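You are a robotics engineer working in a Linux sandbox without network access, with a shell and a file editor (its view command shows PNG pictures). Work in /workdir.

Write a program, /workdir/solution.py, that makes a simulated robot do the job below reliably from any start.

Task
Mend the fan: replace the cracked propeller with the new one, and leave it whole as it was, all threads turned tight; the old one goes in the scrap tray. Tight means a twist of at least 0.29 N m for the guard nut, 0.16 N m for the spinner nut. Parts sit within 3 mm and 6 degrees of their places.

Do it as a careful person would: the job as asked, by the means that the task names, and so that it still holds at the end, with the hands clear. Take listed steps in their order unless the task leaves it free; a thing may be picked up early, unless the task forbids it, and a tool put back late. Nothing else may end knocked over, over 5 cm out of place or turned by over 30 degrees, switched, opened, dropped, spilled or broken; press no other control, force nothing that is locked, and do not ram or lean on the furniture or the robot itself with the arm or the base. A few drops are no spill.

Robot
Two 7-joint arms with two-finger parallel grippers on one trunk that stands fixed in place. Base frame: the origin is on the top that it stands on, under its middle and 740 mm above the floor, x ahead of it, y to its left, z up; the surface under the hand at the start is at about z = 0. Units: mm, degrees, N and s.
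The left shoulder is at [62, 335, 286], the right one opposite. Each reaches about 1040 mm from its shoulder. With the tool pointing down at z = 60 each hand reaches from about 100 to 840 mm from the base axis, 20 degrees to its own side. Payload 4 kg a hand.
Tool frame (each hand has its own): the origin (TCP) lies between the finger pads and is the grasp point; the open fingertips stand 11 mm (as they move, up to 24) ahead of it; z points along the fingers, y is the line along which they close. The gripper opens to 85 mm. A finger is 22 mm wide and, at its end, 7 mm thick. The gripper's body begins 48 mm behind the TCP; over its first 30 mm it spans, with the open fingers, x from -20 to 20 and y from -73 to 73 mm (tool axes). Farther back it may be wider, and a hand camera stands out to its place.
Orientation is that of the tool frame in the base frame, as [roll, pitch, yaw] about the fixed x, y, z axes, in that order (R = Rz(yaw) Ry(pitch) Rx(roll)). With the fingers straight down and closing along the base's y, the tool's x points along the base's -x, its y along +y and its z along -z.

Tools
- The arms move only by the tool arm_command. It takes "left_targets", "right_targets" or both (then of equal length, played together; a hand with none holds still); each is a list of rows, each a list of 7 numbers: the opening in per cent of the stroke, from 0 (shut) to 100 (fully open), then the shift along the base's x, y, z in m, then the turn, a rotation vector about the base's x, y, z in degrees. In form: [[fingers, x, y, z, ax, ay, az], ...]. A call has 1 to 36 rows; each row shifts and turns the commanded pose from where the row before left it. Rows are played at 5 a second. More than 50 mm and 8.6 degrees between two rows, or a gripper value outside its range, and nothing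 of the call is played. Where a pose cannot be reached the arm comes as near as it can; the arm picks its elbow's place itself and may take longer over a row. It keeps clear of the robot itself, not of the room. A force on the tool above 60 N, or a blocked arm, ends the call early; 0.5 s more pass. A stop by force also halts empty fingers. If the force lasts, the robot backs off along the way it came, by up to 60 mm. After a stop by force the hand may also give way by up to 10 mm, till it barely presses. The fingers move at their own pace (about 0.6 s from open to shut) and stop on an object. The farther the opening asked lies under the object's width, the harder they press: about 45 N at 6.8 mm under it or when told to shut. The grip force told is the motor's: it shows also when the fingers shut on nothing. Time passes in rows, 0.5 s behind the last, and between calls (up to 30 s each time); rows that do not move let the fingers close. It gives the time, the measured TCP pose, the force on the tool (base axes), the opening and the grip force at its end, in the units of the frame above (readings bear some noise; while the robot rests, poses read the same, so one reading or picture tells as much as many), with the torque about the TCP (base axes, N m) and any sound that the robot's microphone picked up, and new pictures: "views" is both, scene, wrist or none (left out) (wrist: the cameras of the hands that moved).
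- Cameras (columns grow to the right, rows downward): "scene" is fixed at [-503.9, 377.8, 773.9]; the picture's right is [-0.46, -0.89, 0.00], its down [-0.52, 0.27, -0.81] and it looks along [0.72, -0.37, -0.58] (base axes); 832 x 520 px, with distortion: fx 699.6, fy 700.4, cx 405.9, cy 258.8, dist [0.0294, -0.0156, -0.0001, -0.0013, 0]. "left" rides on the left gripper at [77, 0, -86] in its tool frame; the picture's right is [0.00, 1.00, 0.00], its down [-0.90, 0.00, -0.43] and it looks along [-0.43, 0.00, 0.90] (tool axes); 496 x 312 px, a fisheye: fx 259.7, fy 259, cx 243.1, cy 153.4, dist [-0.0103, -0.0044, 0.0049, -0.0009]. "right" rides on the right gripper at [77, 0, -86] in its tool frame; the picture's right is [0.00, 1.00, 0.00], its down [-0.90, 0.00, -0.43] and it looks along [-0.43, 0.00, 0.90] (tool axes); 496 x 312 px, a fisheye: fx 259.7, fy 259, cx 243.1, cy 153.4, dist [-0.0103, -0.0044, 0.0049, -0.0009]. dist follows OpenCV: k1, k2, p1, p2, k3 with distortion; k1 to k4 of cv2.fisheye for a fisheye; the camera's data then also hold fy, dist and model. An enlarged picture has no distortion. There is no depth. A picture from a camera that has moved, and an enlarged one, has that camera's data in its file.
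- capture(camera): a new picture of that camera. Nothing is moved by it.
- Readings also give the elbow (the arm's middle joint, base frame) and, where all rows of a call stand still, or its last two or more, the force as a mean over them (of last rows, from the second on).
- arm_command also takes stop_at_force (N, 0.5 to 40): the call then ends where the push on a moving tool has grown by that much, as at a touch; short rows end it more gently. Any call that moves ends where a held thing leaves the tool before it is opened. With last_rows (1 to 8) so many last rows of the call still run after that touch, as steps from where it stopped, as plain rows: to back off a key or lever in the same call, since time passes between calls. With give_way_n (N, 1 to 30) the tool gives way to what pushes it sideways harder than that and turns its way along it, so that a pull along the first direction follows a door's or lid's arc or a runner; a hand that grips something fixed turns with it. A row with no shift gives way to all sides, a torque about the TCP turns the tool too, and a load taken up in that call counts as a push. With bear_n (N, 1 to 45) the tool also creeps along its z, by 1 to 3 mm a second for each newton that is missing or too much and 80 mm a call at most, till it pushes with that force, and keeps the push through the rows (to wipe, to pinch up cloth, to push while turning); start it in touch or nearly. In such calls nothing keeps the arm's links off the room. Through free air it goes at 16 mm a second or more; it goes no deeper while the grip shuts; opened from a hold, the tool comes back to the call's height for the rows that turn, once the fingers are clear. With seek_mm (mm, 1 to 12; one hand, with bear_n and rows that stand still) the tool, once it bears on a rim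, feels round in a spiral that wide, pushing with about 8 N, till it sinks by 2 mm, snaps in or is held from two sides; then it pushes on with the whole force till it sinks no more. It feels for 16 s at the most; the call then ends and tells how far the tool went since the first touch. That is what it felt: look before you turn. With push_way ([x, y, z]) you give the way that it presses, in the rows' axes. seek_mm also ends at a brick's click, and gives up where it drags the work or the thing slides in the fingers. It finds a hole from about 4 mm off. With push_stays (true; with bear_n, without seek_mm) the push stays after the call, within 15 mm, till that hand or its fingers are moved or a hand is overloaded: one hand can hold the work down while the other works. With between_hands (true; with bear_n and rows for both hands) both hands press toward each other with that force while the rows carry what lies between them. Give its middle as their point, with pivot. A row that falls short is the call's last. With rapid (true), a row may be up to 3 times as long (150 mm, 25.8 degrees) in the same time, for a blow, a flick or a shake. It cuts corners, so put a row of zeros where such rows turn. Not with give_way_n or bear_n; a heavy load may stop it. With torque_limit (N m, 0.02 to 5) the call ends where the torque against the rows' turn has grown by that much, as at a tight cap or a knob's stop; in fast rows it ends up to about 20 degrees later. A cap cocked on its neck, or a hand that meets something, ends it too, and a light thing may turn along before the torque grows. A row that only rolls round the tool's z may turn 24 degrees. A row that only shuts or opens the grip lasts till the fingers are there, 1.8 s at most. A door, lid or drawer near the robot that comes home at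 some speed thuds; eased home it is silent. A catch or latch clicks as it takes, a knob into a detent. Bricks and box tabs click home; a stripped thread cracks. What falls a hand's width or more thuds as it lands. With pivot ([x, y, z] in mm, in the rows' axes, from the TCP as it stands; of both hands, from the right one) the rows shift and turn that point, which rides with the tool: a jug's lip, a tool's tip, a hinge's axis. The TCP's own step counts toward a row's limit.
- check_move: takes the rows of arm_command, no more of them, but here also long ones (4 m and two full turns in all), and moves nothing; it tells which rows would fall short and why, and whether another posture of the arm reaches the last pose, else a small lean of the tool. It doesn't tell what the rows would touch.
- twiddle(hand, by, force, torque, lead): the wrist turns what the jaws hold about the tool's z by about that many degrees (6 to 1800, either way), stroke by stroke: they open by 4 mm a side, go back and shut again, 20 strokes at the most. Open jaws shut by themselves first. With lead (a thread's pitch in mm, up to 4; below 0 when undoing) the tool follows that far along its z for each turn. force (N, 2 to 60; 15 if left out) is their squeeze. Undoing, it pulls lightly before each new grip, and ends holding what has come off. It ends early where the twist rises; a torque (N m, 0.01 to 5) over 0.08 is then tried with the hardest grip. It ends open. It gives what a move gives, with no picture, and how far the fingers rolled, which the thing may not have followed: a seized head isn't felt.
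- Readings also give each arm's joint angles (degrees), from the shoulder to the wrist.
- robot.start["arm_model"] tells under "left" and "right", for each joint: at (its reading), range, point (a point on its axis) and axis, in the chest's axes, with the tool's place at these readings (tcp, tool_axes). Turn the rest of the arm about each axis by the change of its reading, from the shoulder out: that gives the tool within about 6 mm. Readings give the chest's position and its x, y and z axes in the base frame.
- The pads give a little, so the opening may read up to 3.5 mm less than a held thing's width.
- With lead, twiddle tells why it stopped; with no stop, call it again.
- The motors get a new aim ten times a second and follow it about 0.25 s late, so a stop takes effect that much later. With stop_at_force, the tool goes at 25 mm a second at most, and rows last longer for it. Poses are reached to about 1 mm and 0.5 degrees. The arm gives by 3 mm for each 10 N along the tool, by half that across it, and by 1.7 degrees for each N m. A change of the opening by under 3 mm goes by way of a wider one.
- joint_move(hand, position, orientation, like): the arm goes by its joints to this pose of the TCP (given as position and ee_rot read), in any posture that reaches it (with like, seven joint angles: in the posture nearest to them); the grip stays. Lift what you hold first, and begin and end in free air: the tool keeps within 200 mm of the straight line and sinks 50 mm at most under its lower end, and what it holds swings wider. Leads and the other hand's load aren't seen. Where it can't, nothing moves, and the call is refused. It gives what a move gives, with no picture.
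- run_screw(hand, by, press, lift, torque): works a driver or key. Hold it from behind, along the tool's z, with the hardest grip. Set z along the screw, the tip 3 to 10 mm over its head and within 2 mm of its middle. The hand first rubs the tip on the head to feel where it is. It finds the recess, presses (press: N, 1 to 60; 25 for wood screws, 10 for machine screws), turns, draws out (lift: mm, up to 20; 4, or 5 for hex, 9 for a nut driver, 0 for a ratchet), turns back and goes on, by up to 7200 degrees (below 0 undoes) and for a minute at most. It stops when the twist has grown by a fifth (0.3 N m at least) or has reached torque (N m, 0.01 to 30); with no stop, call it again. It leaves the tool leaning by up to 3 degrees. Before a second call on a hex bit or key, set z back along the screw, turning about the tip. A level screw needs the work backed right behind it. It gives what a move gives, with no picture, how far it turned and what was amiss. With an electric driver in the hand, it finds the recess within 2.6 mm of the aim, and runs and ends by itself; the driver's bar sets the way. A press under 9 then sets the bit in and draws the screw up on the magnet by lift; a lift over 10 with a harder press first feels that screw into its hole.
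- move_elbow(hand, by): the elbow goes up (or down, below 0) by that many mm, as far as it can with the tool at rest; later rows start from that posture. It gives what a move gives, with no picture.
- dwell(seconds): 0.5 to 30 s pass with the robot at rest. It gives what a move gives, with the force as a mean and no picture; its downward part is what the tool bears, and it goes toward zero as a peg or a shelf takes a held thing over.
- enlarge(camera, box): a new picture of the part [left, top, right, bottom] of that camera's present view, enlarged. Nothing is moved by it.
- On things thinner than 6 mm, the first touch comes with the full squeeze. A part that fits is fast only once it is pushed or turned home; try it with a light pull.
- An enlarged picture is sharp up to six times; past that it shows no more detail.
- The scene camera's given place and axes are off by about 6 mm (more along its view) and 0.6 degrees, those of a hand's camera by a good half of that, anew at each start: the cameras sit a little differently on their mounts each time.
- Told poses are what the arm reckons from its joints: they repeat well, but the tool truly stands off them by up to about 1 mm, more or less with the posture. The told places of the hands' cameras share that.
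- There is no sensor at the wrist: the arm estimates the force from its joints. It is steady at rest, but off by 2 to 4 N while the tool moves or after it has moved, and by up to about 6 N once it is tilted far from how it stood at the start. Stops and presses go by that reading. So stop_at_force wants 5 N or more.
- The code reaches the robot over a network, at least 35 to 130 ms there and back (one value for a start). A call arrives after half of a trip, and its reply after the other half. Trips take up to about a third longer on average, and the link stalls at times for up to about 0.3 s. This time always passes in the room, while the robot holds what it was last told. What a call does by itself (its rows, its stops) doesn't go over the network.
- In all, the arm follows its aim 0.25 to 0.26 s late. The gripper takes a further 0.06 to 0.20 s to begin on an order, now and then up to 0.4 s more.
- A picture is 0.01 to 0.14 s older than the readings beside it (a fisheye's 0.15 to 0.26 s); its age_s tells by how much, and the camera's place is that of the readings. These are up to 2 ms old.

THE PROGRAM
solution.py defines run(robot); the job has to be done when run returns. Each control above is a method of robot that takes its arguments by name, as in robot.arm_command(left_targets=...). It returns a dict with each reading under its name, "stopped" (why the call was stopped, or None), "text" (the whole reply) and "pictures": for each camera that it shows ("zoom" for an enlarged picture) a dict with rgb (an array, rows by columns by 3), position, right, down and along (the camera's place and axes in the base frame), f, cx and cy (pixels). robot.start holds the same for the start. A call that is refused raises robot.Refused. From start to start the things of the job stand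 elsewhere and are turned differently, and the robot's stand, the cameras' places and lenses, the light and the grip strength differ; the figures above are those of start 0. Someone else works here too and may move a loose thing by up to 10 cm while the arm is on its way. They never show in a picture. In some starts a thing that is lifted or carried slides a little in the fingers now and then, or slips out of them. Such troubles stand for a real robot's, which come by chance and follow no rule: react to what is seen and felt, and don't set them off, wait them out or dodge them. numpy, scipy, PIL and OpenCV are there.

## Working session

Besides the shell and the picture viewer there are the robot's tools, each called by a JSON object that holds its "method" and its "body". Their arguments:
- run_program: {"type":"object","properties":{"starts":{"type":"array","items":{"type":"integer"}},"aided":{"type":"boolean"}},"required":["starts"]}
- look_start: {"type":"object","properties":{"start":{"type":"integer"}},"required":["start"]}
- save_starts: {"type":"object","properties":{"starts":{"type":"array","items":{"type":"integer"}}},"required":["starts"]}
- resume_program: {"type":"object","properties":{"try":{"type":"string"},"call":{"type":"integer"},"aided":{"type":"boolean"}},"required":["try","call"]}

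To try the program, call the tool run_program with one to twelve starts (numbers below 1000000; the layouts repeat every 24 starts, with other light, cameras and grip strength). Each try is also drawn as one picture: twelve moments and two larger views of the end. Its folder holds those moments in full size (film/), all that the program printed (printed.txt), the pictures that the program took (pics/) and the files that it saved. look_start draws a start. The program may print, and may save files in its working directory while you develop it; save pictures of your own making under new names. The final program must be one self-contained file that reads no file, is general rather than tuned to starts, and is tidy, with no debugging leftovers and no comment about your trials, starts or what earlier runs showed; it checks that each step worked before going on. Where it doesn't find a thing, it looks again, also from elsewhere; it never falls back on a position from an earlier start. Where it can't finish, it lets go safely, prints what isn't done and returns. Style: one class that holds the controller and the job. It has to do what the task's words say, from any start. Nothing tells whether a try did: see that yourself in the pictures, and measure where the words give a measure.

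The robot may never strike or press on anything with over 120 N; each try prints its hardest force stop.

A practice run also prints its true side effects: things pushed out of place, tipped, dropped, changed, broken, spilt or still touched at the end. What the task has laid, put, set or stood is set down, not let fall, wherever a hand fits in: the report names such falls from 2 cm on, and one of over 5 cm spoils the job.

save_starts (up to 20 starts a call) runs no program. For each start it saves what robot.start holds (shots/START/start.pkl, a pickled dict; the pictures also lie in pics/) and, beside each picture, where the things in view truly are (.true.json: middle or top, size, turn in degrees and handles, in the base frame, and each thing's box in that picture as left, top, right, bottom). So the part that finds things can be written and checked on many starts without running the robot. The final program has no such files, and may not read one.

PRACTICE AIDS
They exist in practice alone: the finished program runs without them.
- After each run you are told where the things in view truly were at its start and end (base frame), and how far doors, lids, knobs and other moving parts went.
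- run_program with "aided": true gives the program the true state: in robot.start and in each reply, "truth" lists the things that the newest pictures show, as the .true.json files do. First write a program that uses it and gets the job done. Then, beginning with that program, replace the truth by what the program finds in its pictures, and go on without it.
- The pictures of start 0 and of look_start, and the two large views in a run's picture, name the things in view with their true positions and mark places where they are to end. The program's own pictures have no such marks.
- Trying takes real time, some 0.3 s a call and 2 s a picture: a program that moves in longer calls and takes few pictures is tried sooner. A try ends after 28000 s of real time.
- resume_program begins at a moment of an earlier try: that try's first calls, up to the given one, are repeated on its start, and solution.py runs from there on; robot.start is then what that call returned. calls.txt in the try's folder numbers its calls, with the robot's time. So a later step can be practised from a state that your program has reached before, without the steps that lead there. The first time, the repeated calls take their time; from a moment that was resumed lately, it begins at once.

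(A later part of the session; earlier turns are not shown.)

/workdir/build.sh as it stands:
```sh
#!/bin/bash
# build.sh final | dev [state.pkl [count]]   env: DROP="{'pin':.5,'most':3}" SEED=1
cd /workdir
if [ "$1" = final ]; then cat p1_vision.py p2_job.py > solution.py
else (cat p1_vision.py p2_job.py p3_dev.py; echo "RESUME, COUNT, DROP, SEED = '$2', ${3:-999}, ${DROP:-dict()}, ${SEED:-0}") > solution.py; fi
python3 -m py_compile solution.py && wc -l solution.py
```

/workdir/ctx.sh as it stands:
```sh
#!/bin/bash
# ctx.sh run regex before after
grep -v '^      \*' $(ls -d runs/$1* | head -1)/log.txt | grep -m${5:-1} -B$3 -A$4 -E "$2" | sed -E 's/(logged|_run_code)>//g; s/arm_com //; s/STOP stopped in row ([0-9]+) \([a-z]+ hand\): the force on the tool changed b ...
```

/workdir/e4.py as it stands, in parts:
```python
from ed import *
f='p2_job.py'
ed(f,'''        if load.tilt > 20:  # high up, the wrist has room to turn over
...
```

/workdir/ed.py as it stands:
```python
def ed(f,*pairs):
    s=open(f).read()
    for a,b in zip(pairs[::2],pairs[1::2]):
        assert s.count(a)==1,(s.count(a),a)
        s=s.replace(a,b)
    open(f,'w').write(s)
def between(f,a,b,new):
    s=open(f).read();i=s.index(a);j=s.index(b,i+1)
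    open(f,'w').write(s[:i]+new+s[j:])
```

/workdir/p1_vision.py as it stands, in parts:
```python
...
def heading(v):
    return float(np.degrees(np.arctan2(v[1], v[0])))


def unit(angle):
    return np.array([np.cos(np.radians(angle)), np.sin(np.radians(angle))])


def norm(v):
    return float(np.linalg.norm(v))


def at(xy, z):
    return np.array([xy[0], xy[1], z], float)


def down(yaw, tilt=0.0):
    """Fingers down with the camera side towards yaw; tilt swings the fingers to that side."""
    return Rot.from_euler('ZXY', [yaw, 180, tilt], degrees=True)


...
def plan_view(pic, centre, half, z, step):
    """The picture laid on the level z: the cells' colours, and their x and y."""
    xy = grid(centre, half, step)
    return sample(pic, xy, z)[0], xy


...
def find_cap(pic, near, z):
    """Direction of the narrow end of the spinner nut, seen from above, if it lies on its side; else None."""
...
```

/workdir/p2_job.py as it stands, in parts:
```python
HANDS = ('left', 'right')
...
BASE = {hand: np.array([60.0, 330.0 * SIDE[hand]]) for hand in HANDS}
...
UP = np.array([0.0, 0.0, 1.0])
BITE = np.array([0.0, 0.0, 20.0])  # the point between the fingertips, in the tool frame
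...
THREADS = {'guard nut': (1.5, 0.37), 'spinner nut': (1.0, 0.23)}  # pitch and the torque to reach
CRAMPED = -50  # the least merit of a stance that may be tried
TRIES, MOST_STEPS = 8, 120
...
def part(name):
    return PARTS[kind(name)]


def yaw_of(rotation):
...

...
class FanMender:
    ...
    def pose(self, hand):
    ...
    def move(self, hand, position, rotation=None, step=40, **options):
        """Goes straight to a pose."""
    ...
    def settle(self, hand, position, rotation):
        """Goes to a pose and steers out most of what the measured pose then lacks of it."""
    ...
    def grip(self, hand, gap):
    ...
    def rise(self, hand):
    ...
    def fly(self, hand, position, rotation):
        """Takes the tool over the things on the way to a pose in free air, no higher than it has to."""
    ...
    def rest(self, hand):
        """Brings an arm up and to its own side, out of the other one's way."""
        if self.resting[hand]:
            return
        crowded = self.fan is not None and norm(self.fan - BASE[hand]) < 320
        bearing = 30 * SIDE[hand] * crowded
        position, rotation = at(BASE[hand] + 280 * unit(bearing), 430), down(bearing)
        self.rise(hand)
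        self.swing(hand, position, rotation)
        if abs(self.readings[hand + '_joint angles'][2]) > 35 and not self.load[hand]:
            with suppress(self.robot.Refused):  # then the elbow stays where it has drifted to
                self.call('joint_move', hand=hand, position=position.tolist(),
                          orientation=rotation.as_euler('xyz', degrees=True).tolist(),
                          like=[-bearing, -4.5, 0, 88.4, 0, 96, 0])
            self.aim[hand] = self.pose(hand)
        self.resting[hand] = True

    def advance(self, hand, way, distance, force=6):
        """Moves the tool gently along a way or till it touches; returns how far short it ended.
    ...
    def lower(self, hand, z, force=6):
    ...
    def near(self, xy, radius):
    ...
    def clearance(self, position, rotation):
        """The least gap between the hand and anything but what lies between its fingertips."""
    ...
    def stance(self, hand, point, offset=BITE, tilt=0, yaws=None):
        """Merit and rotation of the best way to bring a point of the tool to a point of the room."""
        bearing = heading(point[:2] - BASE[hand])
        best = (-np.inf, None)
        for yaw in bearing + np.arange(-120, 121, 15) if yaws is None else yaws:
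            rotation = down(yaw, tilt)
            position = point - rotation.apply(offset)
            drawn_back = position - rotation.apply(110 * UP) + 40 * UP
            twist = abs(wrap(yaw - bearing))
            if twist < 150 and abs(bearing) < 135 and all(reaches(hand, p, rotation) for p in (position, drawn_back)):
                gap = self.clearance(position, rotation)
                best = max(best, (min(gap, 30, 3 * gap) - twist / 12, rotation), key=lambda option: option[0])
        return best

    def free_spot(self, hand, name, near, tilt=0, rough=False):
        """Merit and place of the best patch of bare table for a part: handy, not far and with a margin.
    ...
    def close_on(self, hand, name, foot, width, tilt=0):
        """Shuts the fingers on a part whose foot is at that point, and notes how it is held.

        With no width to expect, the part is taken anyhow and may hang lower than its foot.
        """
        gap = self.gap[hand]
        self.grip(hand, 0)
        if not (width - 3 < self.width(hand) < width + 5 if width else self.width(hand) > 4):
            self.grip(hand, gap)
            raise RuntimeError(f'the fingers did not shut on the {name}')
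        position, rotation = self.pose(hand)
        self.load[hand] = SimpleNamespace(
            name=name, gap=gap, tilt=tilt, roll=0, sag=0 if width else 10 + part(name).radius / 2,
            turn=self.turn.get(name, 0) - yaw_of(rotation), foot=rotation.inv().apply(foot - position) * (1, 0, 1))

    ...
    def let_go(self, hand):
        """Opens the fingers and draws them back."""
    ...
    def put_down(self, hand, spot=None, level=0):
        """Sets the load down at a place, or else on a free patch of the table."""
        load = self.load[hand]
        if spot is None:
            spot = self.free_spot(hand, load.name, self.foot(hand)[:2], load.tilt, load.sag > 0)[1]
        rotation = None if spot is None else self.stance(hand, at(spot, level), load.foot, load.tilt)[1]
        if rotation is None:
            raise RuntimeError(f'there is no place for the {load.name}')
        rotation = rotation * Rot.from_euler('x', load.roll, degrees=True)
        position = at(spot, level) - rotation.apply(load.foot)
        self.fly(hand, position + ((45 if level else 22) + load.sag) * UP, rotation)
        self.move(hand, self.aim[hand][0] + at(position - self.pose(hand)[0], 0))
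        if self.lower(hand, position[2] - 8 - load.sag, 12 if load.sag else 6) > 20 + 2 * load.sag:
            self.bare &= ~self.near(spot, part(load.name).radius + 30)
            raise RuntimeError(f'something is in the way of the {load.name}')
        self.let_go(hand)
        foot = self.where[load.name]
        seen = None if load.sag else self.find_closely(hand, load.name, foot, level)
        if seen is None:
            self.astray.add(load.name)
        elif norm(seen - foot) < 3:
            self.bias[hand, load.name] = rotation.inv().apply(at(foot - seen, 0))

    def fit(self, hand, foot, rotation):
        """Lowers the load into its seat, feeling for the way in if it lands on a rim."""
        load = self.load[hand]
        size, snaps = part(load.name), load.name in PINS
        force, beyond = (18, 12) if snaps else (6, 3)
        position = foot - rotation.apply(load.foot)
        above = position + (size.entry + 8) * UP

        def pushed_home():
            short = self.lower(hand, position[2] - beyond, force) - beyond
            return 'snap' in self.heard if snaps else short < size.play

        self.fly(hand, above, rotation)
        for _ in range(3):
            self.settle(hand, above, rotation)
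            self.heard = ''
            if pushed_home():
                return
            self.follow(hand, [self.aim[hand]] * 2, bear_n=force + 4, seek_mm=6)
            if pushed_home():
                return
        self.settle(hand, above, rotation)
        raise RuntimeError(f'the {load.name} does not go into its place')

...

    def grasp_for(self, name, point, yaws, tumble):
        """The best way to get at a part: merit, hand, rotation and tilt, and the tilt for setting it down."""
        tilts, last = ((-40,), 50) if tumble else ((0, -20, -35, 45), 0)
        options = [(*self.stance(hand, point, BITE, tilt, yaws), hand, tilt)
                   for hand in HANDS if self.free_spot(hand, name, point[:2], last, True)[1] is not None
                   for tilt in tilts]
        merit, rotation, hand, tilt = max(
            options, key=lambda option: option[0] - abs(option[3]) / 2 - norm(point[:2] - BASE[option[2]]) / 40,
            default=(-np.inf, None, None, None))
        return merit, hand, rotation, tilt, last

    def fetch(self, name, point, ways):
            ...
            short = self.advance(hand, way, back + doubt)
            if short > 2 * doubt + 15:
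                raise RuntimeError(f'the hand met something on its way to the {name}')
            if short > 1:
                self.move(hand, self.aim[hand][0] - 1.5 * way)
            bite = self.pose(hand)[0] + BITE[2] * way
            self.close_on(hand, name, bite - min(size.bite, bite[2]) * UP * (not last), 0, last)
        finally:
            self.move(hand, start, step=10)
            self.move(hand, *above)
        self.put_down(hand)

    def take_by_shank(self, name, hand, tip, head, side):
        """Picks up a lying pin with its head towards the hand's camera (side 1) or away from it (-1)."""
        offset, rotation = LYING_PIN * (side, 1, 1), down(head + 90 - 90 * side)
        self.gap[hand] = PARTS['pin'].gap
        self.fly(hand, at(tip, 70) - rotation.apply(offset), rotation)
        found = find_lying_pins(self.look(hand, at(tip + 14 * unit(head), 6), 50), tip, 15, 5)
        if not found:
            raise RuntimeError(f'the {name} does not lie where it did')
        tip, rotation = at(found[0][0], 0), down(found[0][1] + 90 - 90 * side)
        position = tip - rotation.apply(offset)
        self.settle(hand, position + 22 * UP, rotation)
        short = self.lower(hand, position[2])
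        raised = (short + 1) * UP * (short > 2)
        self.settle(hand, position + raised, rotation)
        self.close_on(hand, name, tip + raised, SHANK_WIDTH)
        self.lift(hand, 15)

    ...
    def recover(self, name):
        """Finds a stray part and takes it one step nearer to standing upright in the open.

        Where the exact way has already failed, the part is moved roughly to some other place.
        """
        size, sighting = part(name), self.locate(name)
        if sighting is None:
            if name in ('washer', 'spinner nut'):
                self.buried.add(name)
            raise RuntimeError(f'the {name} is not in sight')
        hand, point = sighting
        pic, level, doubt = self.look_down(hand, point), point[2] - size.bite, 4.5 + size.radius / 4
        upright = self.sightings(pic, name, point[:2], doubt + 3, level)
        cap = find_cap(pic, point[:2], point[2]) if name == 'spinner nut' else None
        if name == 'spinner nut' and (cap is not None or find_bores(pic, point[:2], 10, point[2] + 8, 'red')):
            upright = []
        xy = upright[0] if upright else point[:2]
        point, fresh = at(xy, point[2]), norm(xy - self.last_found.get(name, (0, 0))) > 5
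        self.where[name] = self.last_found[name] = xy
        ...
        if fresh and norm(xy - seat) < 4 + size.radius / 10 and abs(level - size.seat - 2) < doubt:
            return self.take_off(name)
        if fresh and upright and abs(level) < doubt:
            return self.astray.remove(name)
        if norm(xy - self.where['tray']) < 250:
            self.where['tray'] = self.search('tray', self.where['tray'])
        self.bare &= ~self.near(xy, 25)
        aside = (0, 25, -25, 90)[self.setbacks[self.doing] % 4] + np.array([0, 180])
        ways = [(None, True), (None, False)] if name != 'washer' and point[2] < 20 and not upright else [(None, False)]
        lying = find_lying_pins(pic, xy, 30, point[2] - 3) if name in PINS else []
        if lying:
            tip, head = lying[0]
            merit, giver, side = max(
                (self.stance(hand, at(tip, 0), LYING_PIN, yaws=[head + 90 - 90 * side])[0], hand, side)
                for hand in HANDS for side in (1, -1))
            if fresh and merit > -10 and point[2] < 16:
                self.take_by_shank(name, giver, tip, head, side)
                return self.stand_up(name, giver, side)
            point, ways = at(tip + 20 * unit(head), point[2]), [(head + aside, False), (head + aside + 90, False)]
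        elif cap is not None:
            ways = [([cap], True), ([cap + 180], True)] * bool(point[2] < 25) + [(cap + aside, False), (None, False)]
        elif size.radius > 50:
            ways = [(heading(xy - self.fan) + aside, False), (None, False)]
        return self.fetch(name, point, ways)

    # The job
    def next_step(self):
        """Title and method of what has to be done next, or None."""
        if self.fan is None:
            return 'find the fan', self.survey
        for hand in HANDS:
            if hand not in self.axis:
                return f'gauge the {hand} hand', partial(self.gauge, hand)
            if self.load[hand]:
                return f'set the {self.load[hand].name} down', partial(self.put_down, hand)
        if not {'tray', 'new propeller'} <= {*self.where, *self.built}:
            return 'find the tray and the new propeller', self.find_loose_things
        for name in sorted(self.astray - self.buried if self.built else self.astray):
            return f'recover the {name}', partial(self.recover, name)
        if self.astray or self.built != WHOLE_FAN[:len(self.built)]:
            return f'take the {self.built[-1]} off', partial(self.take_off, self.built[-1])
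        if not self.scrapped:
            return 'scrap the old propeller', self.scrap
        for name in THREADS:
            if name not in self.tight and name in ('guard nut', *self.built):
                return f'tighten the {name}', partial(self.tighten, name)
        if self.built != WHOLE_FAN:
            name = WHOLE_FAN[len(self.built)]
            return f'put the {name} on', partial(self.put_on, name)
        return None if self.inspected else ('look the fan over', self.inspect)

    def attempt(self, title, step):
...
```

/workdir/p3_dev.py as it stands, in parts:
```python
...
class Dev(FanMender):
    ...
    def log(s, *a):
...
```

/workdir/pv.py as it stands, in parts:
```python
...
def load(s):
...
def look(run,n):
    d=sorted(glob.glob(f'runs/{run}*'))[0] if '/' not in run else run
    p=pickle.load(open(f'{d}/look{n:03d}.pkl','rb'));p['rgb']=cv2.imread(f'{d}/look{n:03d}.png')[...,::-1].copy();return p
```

```bash
cd /workdir && for r in runs/026* runs/027*; do echo $r $(grep -c "located spinner" $r/log.txt) $(grep -c "located dome" $r/log.txt); done; grep -n "look_down" runs/027*/log.txt | grep enlarge | cut -c1-150 | head -60
```

```text
runs/026_start28 8 1
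runs/026_start33 16 0
runs/026_start50 15 0
runs/026_start55 1 0
runs/026_start61 0 6
runs/026_start67 1 0
runs/026_start70 6 0
runs/026_start71 0 0
runs/027_start1 0 8
runs/027_start10 27 0
runs/027_start13 33 0
runs/027_start16 0 8
runs/027_start21 0 11
runs/027_start4 6 0
runs/027_start6 0 10
runs/027_start7 4 0
runs/027_start10/log.txt:262:162 enlarge left recover>look_down>look>look pic 25
runs/027_start10/log.txt:296:183 enlarge left recover>look_down>look>look pic 29
runs/027_start10/log.txt:314:195 enlarge left recover>look_down>look>look pic 32
runs/027_start10/log.txt:334:208 enlarge left recover>look_down>look>look pic 36
runs/027_start10/log.txt:352:220 enlarge left recover>look_down>look>look pic 39
runs/027_start10/log.txt:490:313 enlarge left recover>look_down>look>look pic 65
runs/027_start10/log.txt:510:326 enlarge left recover>look_down>look>look pic 69
runs/027_start10/log.txt:548:350 enlarge left recover>look_down>look>look pic 72
runs/027_start10/log.txt:583:373 enlarge right recover>look_down>look>look pic 75
runs/027_start10/log.txt:624:401 enlarge left recover>look_down>look>look pic 79
runs/027_start10/log.txt:661:424 enlarge left recover>look_down>look>look pic 82
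runs/027_start10/log.txt:701:449 enlarge right recover>look_down>look>look pic 86
runs/027_start10/log.txt:740:473 enlarge right recover>look_down>look>look pic 89
runs/027_start10/log.txt:778:496 enlarge right recover>look_down>look>look pic 92
runs/027_start10/log.txt:818:520 enlarge right recover>look_down>look>look pic 96
runs/027_start10/log.txt:857:544 enlarge right recover>look_down>look>look pic 100
runs/027_start10/log.txt:947:604 enlarge left recover>look_down>look>look pic 116
runs/027_start10/log.txt:984:627 enlarge left recover>look_down>look>look pic 119
runs/027_start10/log.txt:1023:652 enlarge right recover>look_down>look>look pic 122
runs/027_start10/log.txt:1066:680 enlarge left recover>look_down>look>look pic 126
runs/027_start10/log.txt:1103:703 enlarge left recover>look_down>look>look pic 129
runs/027_start10/log.txt:1140:726 enlarge left recover>look_down>look>look pic 132
runs/027_start10/log.txt:1176:748 enlarge left recover>look_down>look>look pic 135
runs/027_start10/log.txt:1213:771 enlarge left recover>look_down>look>look pic 138
runs/027_start13/log.txt:232:146 enlarge right recover>look_down>look>look pic 23
runs/027_start13/log.txt:381:245 enlarge left recover>look_down>look>look pic 47
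runs/027_start13/log.txt:409:266 enlarge right recover>look_down>look>look pic 51
runs/027_start13/log.txt:454:295 enlarge right recover>look_down>look>look pic 55
runs/027_start13/log.txt:492:319 enlarge right recover>look_down>look>look pic 58
runs/027_start13/log.txt:533:345 enlarge left recover>look_down>look>look pic 61
runs/027_start13/log.txt:570:367 enlarge left recover>look_down>look>look pic 64
runs/027_start13/log.txt:607:390 enlarge left recover>look_down>look>look pic 67
runs/027_start13/log.txt:648:416 enlarge right recover>look_down>look>look pic 70
runs/027_start13/log.txt:687:440 enlarge right recover>look_down>look>look pic 73
runs/027_start13/log.txt:723:462 enlarge right recover>look_down>look>look pic 76
runs/027_start13/log.txt:759:484 enlarge right recover>look_down>look>look pic 79
runs/027_start13/log.txt:799:509 enlarge right recover>look_down>look>look pic 82
runs/027_start13/log.txt:838:534 enlarge right recover>look_down>look>look pic 85
runs/027_start13/log.txt:878:559 enlarge right recover>look_down>look>look pic 88
runs/027_start13/log.txt:919:585 enlarge right recover>look_down>look>look pic 92
runs/027_start13/log.txt:959:610 enlarge right recover>look_down>look>look pic 96
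runs/027_start13/log.txt:987:628 enlarge right recover>look_down>look>look pic 99
runs/027_start13/log.txt:1025:652 enlarge right recover>look_down>look>look pic 102
runs/027_start13/log.txt:1062:675 enlarge right recover>look_down>look>look pic 105
runs/027_start13/log.txt:1100:699 enlarge right recover>look_down>look>look pic 108
runs/027_start13/log.txt:1138:723 enlarge right recover>look_down>look>look pic 111
runs/027_start13/log.txt:1173:746 enlarge right recover>look_down>look>look pic 115
runs/027_start13/log.txt:1214:772 enlarge right recover>look_down>look>look pic 119
runs/027_start13/log.txt:1255:798 enlarge right recover>look_down>look>look pic 123
runs/027_start13/log.txt:1293:822 enlarge right recover>look_down>look>look pic 126
runs/027_start13/log.txt:1331:846 enlarge right recover>look_down>look>look pic 129
runs/027_start13/log.txt:1368:869 enlarge right recover>look_down>look>look pic 132
runs/027_start13/log.txt:1405:892 enlarge right recover>look_down>look>look pic 135
runs/027_start13/log.txt:1443:915 enlarge right recover>look_down>look>look pic 138
runs/027_start13/log.txt:1485:942 enlarge left recover>look_down>look>look pic 142
runs/027_start13/log.txt:1597:1012 enlarge left recover>look_down>look>look pic 151
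runs/027_start21/log.txt:195:120 enlarge right recover>look_down>look>look pic 22
runs/027_start21/log.txt:216:135 enlarge right recover>look_down>look>look pic 25
runs/027_start21/log.txt:241:154 enlarge right recover>look_down>look>look pic 28
runs/027_start21/log.txt:283:181 enlarge right recover>look_down>look>look pic 31
```

```bash
cd /workdir && cat > t14.py <<'E'
from pv import *
import re,sys
tiles=[]
for run in sys.argv[1:]:
    L=open(sorted(glob.glob(f'runs/{run}*'))[0]+'/log.txt').read().split('\n')
    for i,l in enumerate(L):
        if 'look_down' in l and 'enlarge' in l:
            n=int(l.split()[-1]); p=look(run,n); pt=p['point']
            tr=[t for t in L[i+1].split(' | ') if 'spinner' in t]
            if not tr: continue
            cap=find_cap(p,pt[:2],pt[2])
            rgb,xy=plan_view(p,pt[:2],28,pt[2],0.4)
            im=np.clip(rgb,0,255).astype(np.uint8)[...,::-1].copy()
            if cap is not None:
                cv2.arrowedLine(im,(70,70),tuple((70+50*unit(cap)).astype(int).tolist()),(0,255,0),1)
            cv2.putText(im,f"{n} {tr[0].split()[-1]} z{pt[2]:.0f}",(2,12),0,.42,(255,0,0),1)
            tiles.append(im)
tiles=tiles[:48]
while len(tiles)%8: tiles.append(tiles[0]*0)
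cv2.imwrite('m.png',np.vstack([np.hstack(tiles[i:i+8]) for i in range(0,len(tiles),8)]))
E
python3 t14.py 027_start10 027_start13
```

```text
(no output)
```

View /workdir/m.png

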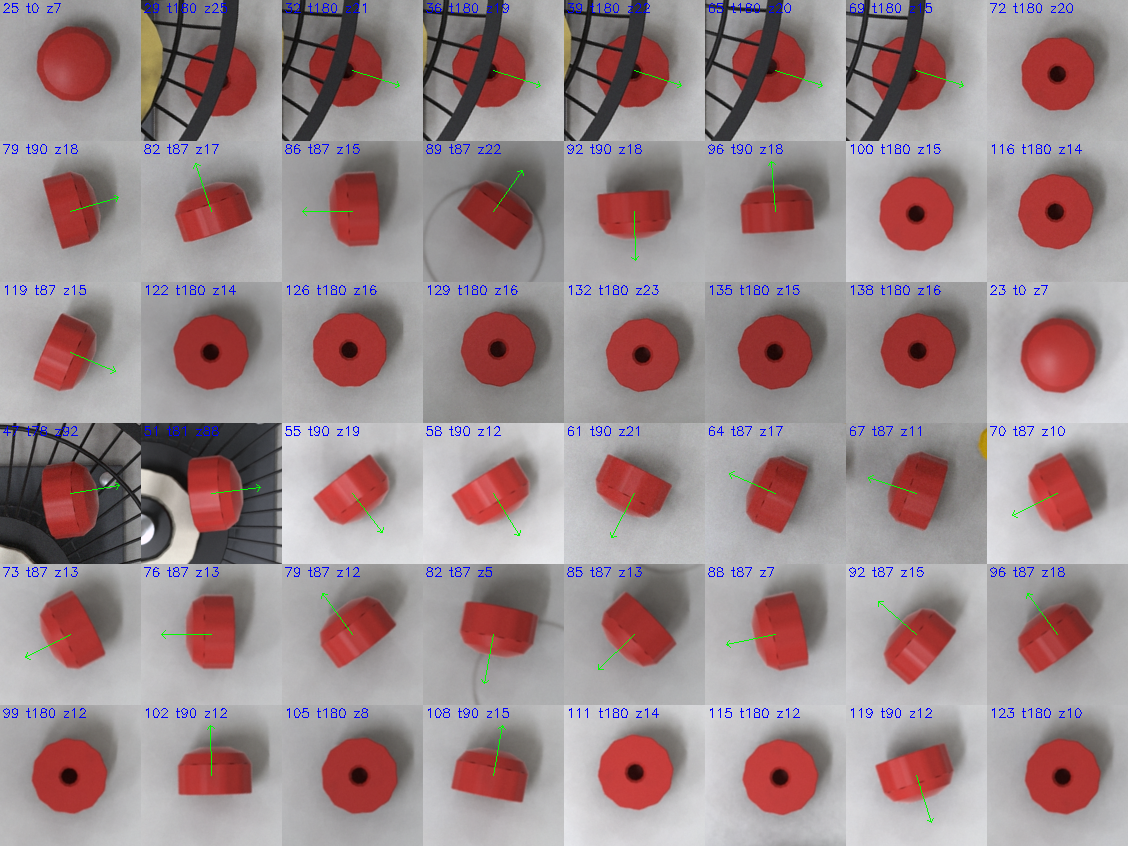

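```bash
cd /workdir && ./sm.sh 027_start10 520 660; ./sm.sh 027_start13 600 730
```

```text
    528 r fetch>grip  p [498.4, -180.1, 25.1] r [179.9, 39.8, 86.1] w 28.4 q [39, 60, 3, 79, 28, 72, 33]  
   put spinner nut [444.92 -49.05] bias [ 0.3  -0.54 -0.  ] astray {'spinner nut'}
== recover the spinner nut call 537
   located spinner nut ('right', ([439.77, -43.71,  14.54])) | true ['[440, -42, 9] -72 t180']
    555 l fetch>grip  p [442.6, -37.9, 25.4] r [179.9, 39.9, 60.7] w 29.6 q [-1, 64, -40, 91, -6, 38, -77]  
   put spinner nut [445.34  70.05] bias None astray {'spinner nut'}
== recover the spinner nut call 564
    565 l locate>look_out>rise>move  p [441.3, 17.3, 298.4] r [179.9, -50.1, 86.0] w 85.2 q [71, 60, 51, 41, 3, 118, -114]  ['left : row 7 (row 7: joint 6 at its end (1 is at the shoulder); short by 24.0 mm and 0.0 degrees)']
    566 l locate>look_out>rise>move  p [441.4, 17.8, 301.2] r [179.8, -49.9, 86.0] w 85.2 q [72, 60, 55, 41, 0, 118, -112]  ['left : row 1 (row 1: joint 6 at its end (1 is at the shoulder); short by 22.0 mm and 0.0 degrees)']
    567 l fly>rest>rise>move  p [441.2, 17.7, 306.6] r [179.1, -49.6, 86.0] w 85.2 q [73, 60, 59, 42, -2, 117, -110]  ['left : row 1 (row 1: joint 6 at its end (1 is at the shoulder); short by 17.0 mm and 1.0 degrees)']
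    568 l locate>look_out>rise>move  p [441.2, 16.1, 311.5] r [178.5, -49.3, 85.9] w 85.2 q [73, 60, 59, 42, -2, 117, -110]  ['left : row 1 (row 1: joint 6 at its end (1 is at the shoulder); short by 12.0 mm and 1.0 degrees)']
    569 l locate>look_out>rise>move  p [440.6, 16.2, 317.5] r [177.9, -49.0, 86.4] w 85.2 q [73, 59, 59, 41, -2, 118, -110]  ['left : row 1 (row 1: joint 6 at its end (1 is at the shoulder); short by 6.0 mm and 1.0 degrees)']
   located spinner nut None | true ['[445, 88, 9] -36 t180']
!!!!! the spinner nut is not in sight
== recover the spinner nut call 597
   located spinner nut ('left', ([443.9 ,  86.95,  14.39])) | true ['[445, 88, 9] -36 t180']
    611 l fetch>grip  p [446.3, 79.1, 25.4] r [-179.7, 39.3, -77.5] w 29.9 q [45, 64, -2, 67, 22, 85, 22]  
   put spinner nut [540.1  -35.59] bias None astray {'spinner nut'}
== recover the spinner nut call 620
   located spinner nut ('left', ([536.98, -42.4 ,  14.68])) | true ['[539, -41, 14] 121 t87']
    634 l fetch>grip  p [532.4, -45.5, 25.1] r [-179.8, 40.5, -156.9] w 28.7 q [52, 58, -9, 87, 68, 53, 48]  
   put spinner nut [ 451.23 -100.06] bias None astray {'spinner nut'}
== recover the spinner nut call 643
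   located spinner nut ('right', ([452.95, -94.44,  14.03])) | true ['[453, -93, 9] 96 t180']
   put spinner nut [ 305.22 -635.13] bias None astray {'spinner nut'}
== recover the spinner nut call 603
   located spinner nut ('right', ([ 306.19, -634.34,   18.09])) | true ['[305, -634, 14] -44 t87']
    617 r fetch>grip  p [306.7, -631.4, 25.1] r [-180.0, 40.2, 54.8] w 28.3 q [-42, 54, -31, 117, 75, 67, 8]  
    620 r fetch>put_down>put_down>fly  p [344.4, -558.5, 158.6] r [-180.0, -18.6, -21.2] w 0.0 q [-84, 16, -47, 130, 16, 22, 6] STOP stopped in row 14 (right hand): the held thing left the tool; the commanded pose is now the measured one 
!!!!! the spinner nut slipped from the fingers
== recover the spinner nut call 621
   located spinner nut ('right', ([ 292.5 , -615.34,   11.54])) | true ['[294, -615, 9] 113 t180']
    636 r fetch>grip  p [300.1, -608.7, 25.0] r [180.0, 40.1, 38.9] w 28.3 q [-43, 56, -33, 110, 64, 72, 5]  
   put spinner nut [ 535.84 -469.53] bias None astray {'spinner nut'}
== recover the spinner nut call 645
   located spinner nut ('right', ([ 536.23, -467.13,   12.48])) | true ['[536, -467, 14] -1 t90']
    659 r fetch>grip  p [536.6, -458.0, 25.3] r [-180.0, 40.4, 90.1] w 28.3 q [-15, 62, -40, 98, 79, 78, 24]  
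   put spinner nut [ 534.98 -344.89] bias None astray {'spinner nut'}
== recover the spinner nut call 668
   located spinner nut ('right', ([ 529.03, -350.86,    7.53])) | true ['[531, -350, 9] -49 t180']
    683 r fetch>grip  p [522.7, -360.9, 25.2] r [-179.9, 40.0, -122.5] w 28.3 q [-55, 58, -39, 114, -28, 17, -63]  
   put spinner nut [ 469.52 -474.44] bias None astray {'spinner nut'}
== recover the spinner nut call 692
   located spinner nut ('right', ([ 468.7 , -471.97,   15.09])) | true ['[470, -472, 14] 11 t90']
    707 r fetch>grip  p [467.8, -464.4, 25.0] r [180.0, 40.6, 101.3] w 28.3 q [1, 49, -12, 120, 82, 50, 15]  
   put spinner nut [ 470.66 -350.83] bias None astray {'spinner nut'}
== recover the spinner nut call 716
   located spinner nut ('right', ([ 468.07, -357.15,   13.88])) | true ['[468, -357, 9] -36 t180']
```

```bash
cd /workdir && ./sm.sh 027_start21 28 330 | head -60; ./ctx.sh 027_start21 'did not get through' 14 1 | cut -c1-250
```

```text
== find the tray and the new propeller call 29
== take the pin 4 off call 29
   put pin 4 [ 245.92 -276.56] bias [ 1.38 -0.95 -0.  ] astray set()
== take the pin 3 off call 47
   put pin 3 [ 301.   -260.72] bias [ 0.04 -1.31 -0.  ] astray set()
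== take the pin 2 off call 65
   put pin 2 [369.93 -45.19] bias [ 0.36 -0.49 -0.  ] astray set()
== take the pin 1 off call 82
   put pin 1 [ 340.46 -245.2 ] bias [-0.49 -1.12 -0.  ] astray set()
== take the dome off call 101
##### dev drop of dome row 5
!!!!! the dome slipped from the fingers
== recover the dome call 114
   located dome ('right', ([ 299.16, -245.68,  103.28])) | true ['[290, -232, 81] 40 t37']
    126 r fetch>grip  p [303.3, -246.3, 117.1] r [179.7, -0.1, 127.3] w 41.6 q [17, 13, -1, 136, 0, 31, 108] STOP stopped in row 2 (right hand): the held thing left the tool; the
!!!!! the right arm did not get through
== recover the dome call 128
   located dome ('right', ([ 275.77, -213.15,  105.16])) | true ['[266, -198, 87] 40 t44']
    144 r fetch>grip  p [277.9, -211.5, 129.5] r [-179.7, 0.3, -26.5] w 0.0 q [11, 11, -19, 136, 6, 34, -61]  
    145 r fetch>grip  p [277.7, -212.0, 129.3] r [-179.8, 0.4, -26.5] w 78.4 q [11, 11, -19, 136, 6, 34, -61]  
!!!!! the fingers did not shut on the dome
== recover the dome call 147
   located dome ('right', ([ 245.11, -208.98,  108.01])) | true ['[238, -191, 91] 32 t50']
    164 r fetch>grip  p [250.0, -208.8, 127.8] r [-179.0, -0.3, -57.7] w 48.0 q [-4, 11, -41, 140, 14, 32, -106]  
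   put dome [ 209.74 -551.03] bias None astray {'dome'}
== recover the dome call 174
   located dome ('right', ([ 169.38, -491.47,   61.11])) | true ['[170, -491, 33] 33 t0']
== put the dome on call 181
##### dev drop of dome row 6
!!!!! the dome slipped from the fingers
== recover the dome call 193
   located dome ('right', ([ 276.05, -333.06,   27.94])) | true ['[285, -318, 33] 61 t0']
== put the dome on call 204
##### dev drop of dome row 5
!!!!! the dome slipped from the fingers
== recover the dome call 216
   located dome ('right', ([ 300.05, -147.76,  109.02])) | true ['[282, -139, 96] 73 t46']
    233 r fetch>grip  p [305.6, -149.7, 118.8] r [-180.0, 17.9, -21.5] w 48.0 q [13, 26, -14, 118, -9, 49, -41]  
   put dome [ 211.35 -550.07] bias None astray {'dome'}
== recover the dome call 243
   located dome ('right', ([ 155.27, -474.02,   58.62])) | true ['[155, -473, 33] 44 t0']
== put the dome on call 250
##### dev drop of dome row 0
!!!!! the dome slipped from the fingers
== recover the dome call 265
   located dome ('right', ([ 171.74, -466.05,   57.85])) | true ['[174, -465, 33] 48 t0']
== put the dome on call 272
##### dev drop of dome row 0
!!!!! the dome slipped from the fingers
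== recover the dome call 284
   located dome ('right', ([ 174.21, -464.73,   61.24])) | true ['[175, -464, 33] 49 t0']
    298 r fetch>grip  p [171.4, -467.6, 73.4] r [179.9, 19.7, -117.8] w 53.2 q [87, -25, 164, 144, -13, 28, -28]  
    299 r logged>recover>fetch>move  p [167.4, -475.2, 91.0] r [-179.8, 19.3, -117.8] w 0.0 q [82, -21, 160, 142, -10, 33, -31] STOP stopped in row 4 (right hand): the held thing left the tool; the commanded pose is now the measured one 
!!!!! the dome slipped from the fingers
== recover the dome call 300
   located dome ('right', ([ 173.53, -462.93,   61.9 ])) | true ['[173, -461, 33] 49 t0']
    316 r fetch>grip  p [177.2, -459.8, 76.6] r [179.9, 19.5, -2.4] w 41.6 q [110, -32, 134, 141, 44, 45, -17]  
   put dome [ 254.49 -630.69] bias None astray {'dome'}
== recover the dome call 325
   located dome ('right', ([ 245.14, -618.56,   53.9 ])) | true ['[247, -618, 33] -11 t0']
116 enlarge right look>look pic 20
117 t=186.1 r look_out>fly  p [375.6,-377.9,330.4] r [-179.8,-5.9,-8.6] F [-1.9,-0.1,-0.1] w 85.2  
118 enlarge right look>look pic 21
   located dome ('right',array([ 299.16,-245.68, 103.28]))
119 t=188.4 r look_out>fly  p [242.8,-235.2,319.3] r [179.9,-12.1,-10.6] F [-0.4,0.7,-1.0] w 85.2  
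120 enlarge right look>look pic 22
121 t=190.6 r rise>move  p [243.6,-235.1,323.6] r [179.8,-11.9,-10.6] F [-1.6,1.0,-1.5] w 77.2  
122 t=195.2 r recover>fetch>fly  p [300.0,-245.9,207.6] r [-180.0,-0.1,127.2] F [0.3,-0.1,0.1] w 77.2  
123 t=200.0 r advance>move {'saf': 6} p [300.2,-245.4,109.9] r [-180.0,-0.1,127.0] F [-0.1,1.0,1.5] w 77.6 TOUCH21 
124 t=201.0 r advance>move {'saf': 6} p [300.4,-245.5,109.6] r [-179.9,-0.1,127.0] F [1.9,0.6,0.4] w 77.6 TOUCH2 
125 t=201.9 r recover>fetch>move  p [300.2,-245.6,111.0] r [-180.0,-0.1,127.0] F [0.2,0.5,1.1] w 77.2  
126 t=203.2 r close_on>grip  p [303.3,-246.3,117.1] r [179.7,-0.1,127.3] F [0.5,-2.6,8.1] w 41.6 STOP stopped in row 2 (right hand): the held thing left the tool; the commanded pose is now the measured one 
127 t=206.0 r recover>fetch>move  p [298.8,-245.1,205.9] r [179.6,0.0,127.2] F [-0.8,0.5,-2.1] w 41.6  
128 t=206.9 r recover>fetch>move  p [298.9,-245.1,205.5] r [-179.9,-0.1,127.2] F [-0.5,0.0,-1.2] w 41.6  
!!!!! the right arm did not get through
===== recover the dome wall 7838 t 206.9 call 128
```

```bash
cd /workdir && cp p2_job.py p2_v4a.py && cat > e5.py <<'E'
from ed import *
F='p2_job.py'
between(F,"    def grasp_for(","    def take_by_shank(",'''    def grasp_for(self, name, point, yaws, tilts):
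        """The best way to get at a part as it lies: merit, the tool's rotation, hand, tilt and the point to aim at."""
        aims = {tilt: at(point, point[2] if point[2] > 25 else 10 + abs(tilt) / 10) for tilt in tilts}
        options = [(*self.stance(hand, aims[tilt], BITE, tilt, yaws), hand, tilt, aims[tilt])
                   for hand in HANDS if self.free_spot(hand, name, point[:2], rough=True)[1] is not None
                   for tilt in tilts]
        return max(options, default=(-np.inf, None, None, 0, point), key=lambda option: (
            option[0] - abs(option[3] - tilts[0]) / 2 - norm(point[:2] - BASE[option[2]]) / 40))

    def fetch(self, name, point, ways):
        """Takes a part as it lies and sets it down in the open.

        The ways to come at it are given in order of liking, each as the tool's yaws and tilts. It is set
        down with the fingers upright, so a tilt brings up the side of the part that the hand came from.
        """
        size = part(name)
        merit, rotation, hand, tilt, point = max((self.grasp_for(name, point, *way) for way in ways),
                                                 key=lambda grasp: min(grasp[0], -8))
        if merit < CRAMPED:
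            raise RuntimeError(f'no hand can reach the {name}')
        way, doubt = rotation.apply(UP), 12 + size.radius / 3
        back = 35 + doubt + min(2 * abs(tilt), 50)
        start = point - (BITE[2] + back) * way
        above = at(start, max(start[2], 200 if tilt else 0)), down(yaw_of(rotation))
        self.gap[hand] = 1.25 * size.gap
        self.rise(hand)
        self.fly(hand, *above)
        try:
            self.settle(hand, start, rotation)
            short = self.advance(hand, way, back + min(doubt, 22))
            if short > doubt + 30:
                raise RuntimeError(f'the hand met something on its way to the {name}')
            if short > 1:
                self.move(hand, self.aim[hand][0] - 1.5 * way)
            bite = self.pose(hand)[0] + BITE[2] * way
            self.close_on(hand, name, bite + min(size.bite, bite[2]) * way, 0)
        finally:
            self.move(hand, start + 15 * UP, step=10)
            self.move(hand, *above)
        self.put_down(hand)

''')
ed(F,
'''        gap = self.gap[hand]
        self.grip(hand, 0)
''','''        gap = self.gap[hand]
        with suppress(RuntimeError):  # a part that shifts between the pads ends the call; the width tells the rest
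            self.grip(hand, 0)
''',
'''        ways = [(None, True), (None, False)] if name != 'washer' and point[2] < 20 and not upright else [(None, False)]
''','''        ways = [(None, TIPPING)] if name != 'washer' and point[2] < 25 and not upright else []
''',
'''            point, ways = at(tip + 20 * unit(head), point[2]), [(head + aside, False), (head + aside + 90, False)]
        elif cap is not None:
            ways = [([cap], True), ([cap + 180], True)] * bool(point[2] < 25) + [(cap + aside, False), (None, False)]
        elif size.radius > 50:
            ways = [(heading(xy - self.fan) + aside, False), (None, False)]
        return self.fetch(name, point, ways)
''','''            point, ways = at(tip + 20 * unit(head), point[2]), [(head + aside, PLAIN), (head + aside + 90, PLAIN)]
        elif cap is not None:
            ways = [([cap + 180], (60, 50, 42)), ([cap], (-42,))] * len(ways) + [(cap + aside, PLAIN)]
        elif size.radius > 50:
            outwards, ways = heading(xy - self.fan), []
            if name == 'dome' and 75 < point[2] < 128 and norm(xy - self.fan) < 230:  # it leans on the fan
                lean = np.interp(point[2], (60, 88, 108), (0, 20, 42))
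                ways = [([outwards + 180], (lean,)), ([outwards], (-lean,))]
            ways.append((outwards + aside, PLAIN))
        return self.fetch(name, point, [*ways, (None, PLAIN)])
''',
"CRAMPED = -50","PLAIN, TIPPING = (0, -20, -35, 45), (60, 50, -42)  # the tool's tilts for taking a stray part, and for tipping it\nCRAMPED = -50",
'''        try:
            self.rise(hand)
            self.fly(hand, *pose)
''','''        try:
            if abs(self.readings[hand + '_joint angles'][2]) > 70:
                self.rest(hand)
            self.rise(hand)
            self.fly(hand, *pose)
''',
'''        rotation = None if spot is None else self.stance(hand, at(spot, level), load.foot, load.tilt)[1]
        if rotation is None:
            raise RuntimeError(f'there is no place for the {load.name}')
''','''        if spot is None:
            raise RuntimeError(f'there is no place for the {load.name}')
        # Left crosswise to the arm, a part that is not yet upright can be got at from either end.
        yaws = heading(spot - BASE[hand]) + np.array([-100, -80, 80, 100]) if load.sag else None
        rotation = self.stance(hand, at(spot, level), load.foot, load.tilt, yaws)[1]
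        if rotation is None:
            self.bare &= ~self.near(spot, 30)
            raise RuntimeError(f'the {hand} hand cannot reach the place for the {load.name}')
''',
'''    def fit(self, hand, foot, rotation):''','''    def abandon(self, hand):
        """Lets go of the load where it is, once it bears on whatever lies under it."""
        self.lower(hand, 15, 10)
        self.let_go(hand)

    def fit(self, hand, foot, rotation):''',
'''            if self.load[hand]:
                self.attempt('let go', partial(self.put_down, hand))
''','''            for means in (self.put_down, self.abandon):
                if self.load[hand]:
                    self.attempt('let go', partial(means, hand))
''',
'''                self.buried.add(name)
            raise''','''                self.buried.add(name)
            self.setbacks[self.doing] += 1  # the whole table has been searched, which counts double
            raise''',
)
E
python3 e5.py && grep -n "setbacks\[self.doing\]" p2_job.py
```

```text
381:        tries = self.setbacks[self.doing]
398:        bearing = heading(self.fan - BASE[hand]) + 7 * self.setbacks[self.doing]
678:            if name in self.built and self.setbacks[self.doing] % 2:
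945:            self.setbacks[self.doing] += 1  # the whole table has been searched, which counts double
965:        aside = (0, 25, -25, 90)[self.setbacks[self.doing] % 4] + np.array([0, 180])
```

```bash
cd /workdir && cat > e6.py <<'E'
from ed import *
F='p2_job.py'
ed(F,
"            self.move(hand, start + 15 * UP, step=10)\n","            self.move(hand, start, step=10)\n",
'''                gap = self.clearance(position, rotation)
''','''                gap = min(self.clearance(position - rotation.apply(back * UP), rotation)
                          for back in np.arange(0, 2.4 * abs(tilt) + 1, 50))
''')
E
python3 e6.py && DROP="{'cycle':['dome','spinner nut'],'p':.85,'most':5}" SEED=5 ./build.sh dev
```

```text
1529 solution.py
```

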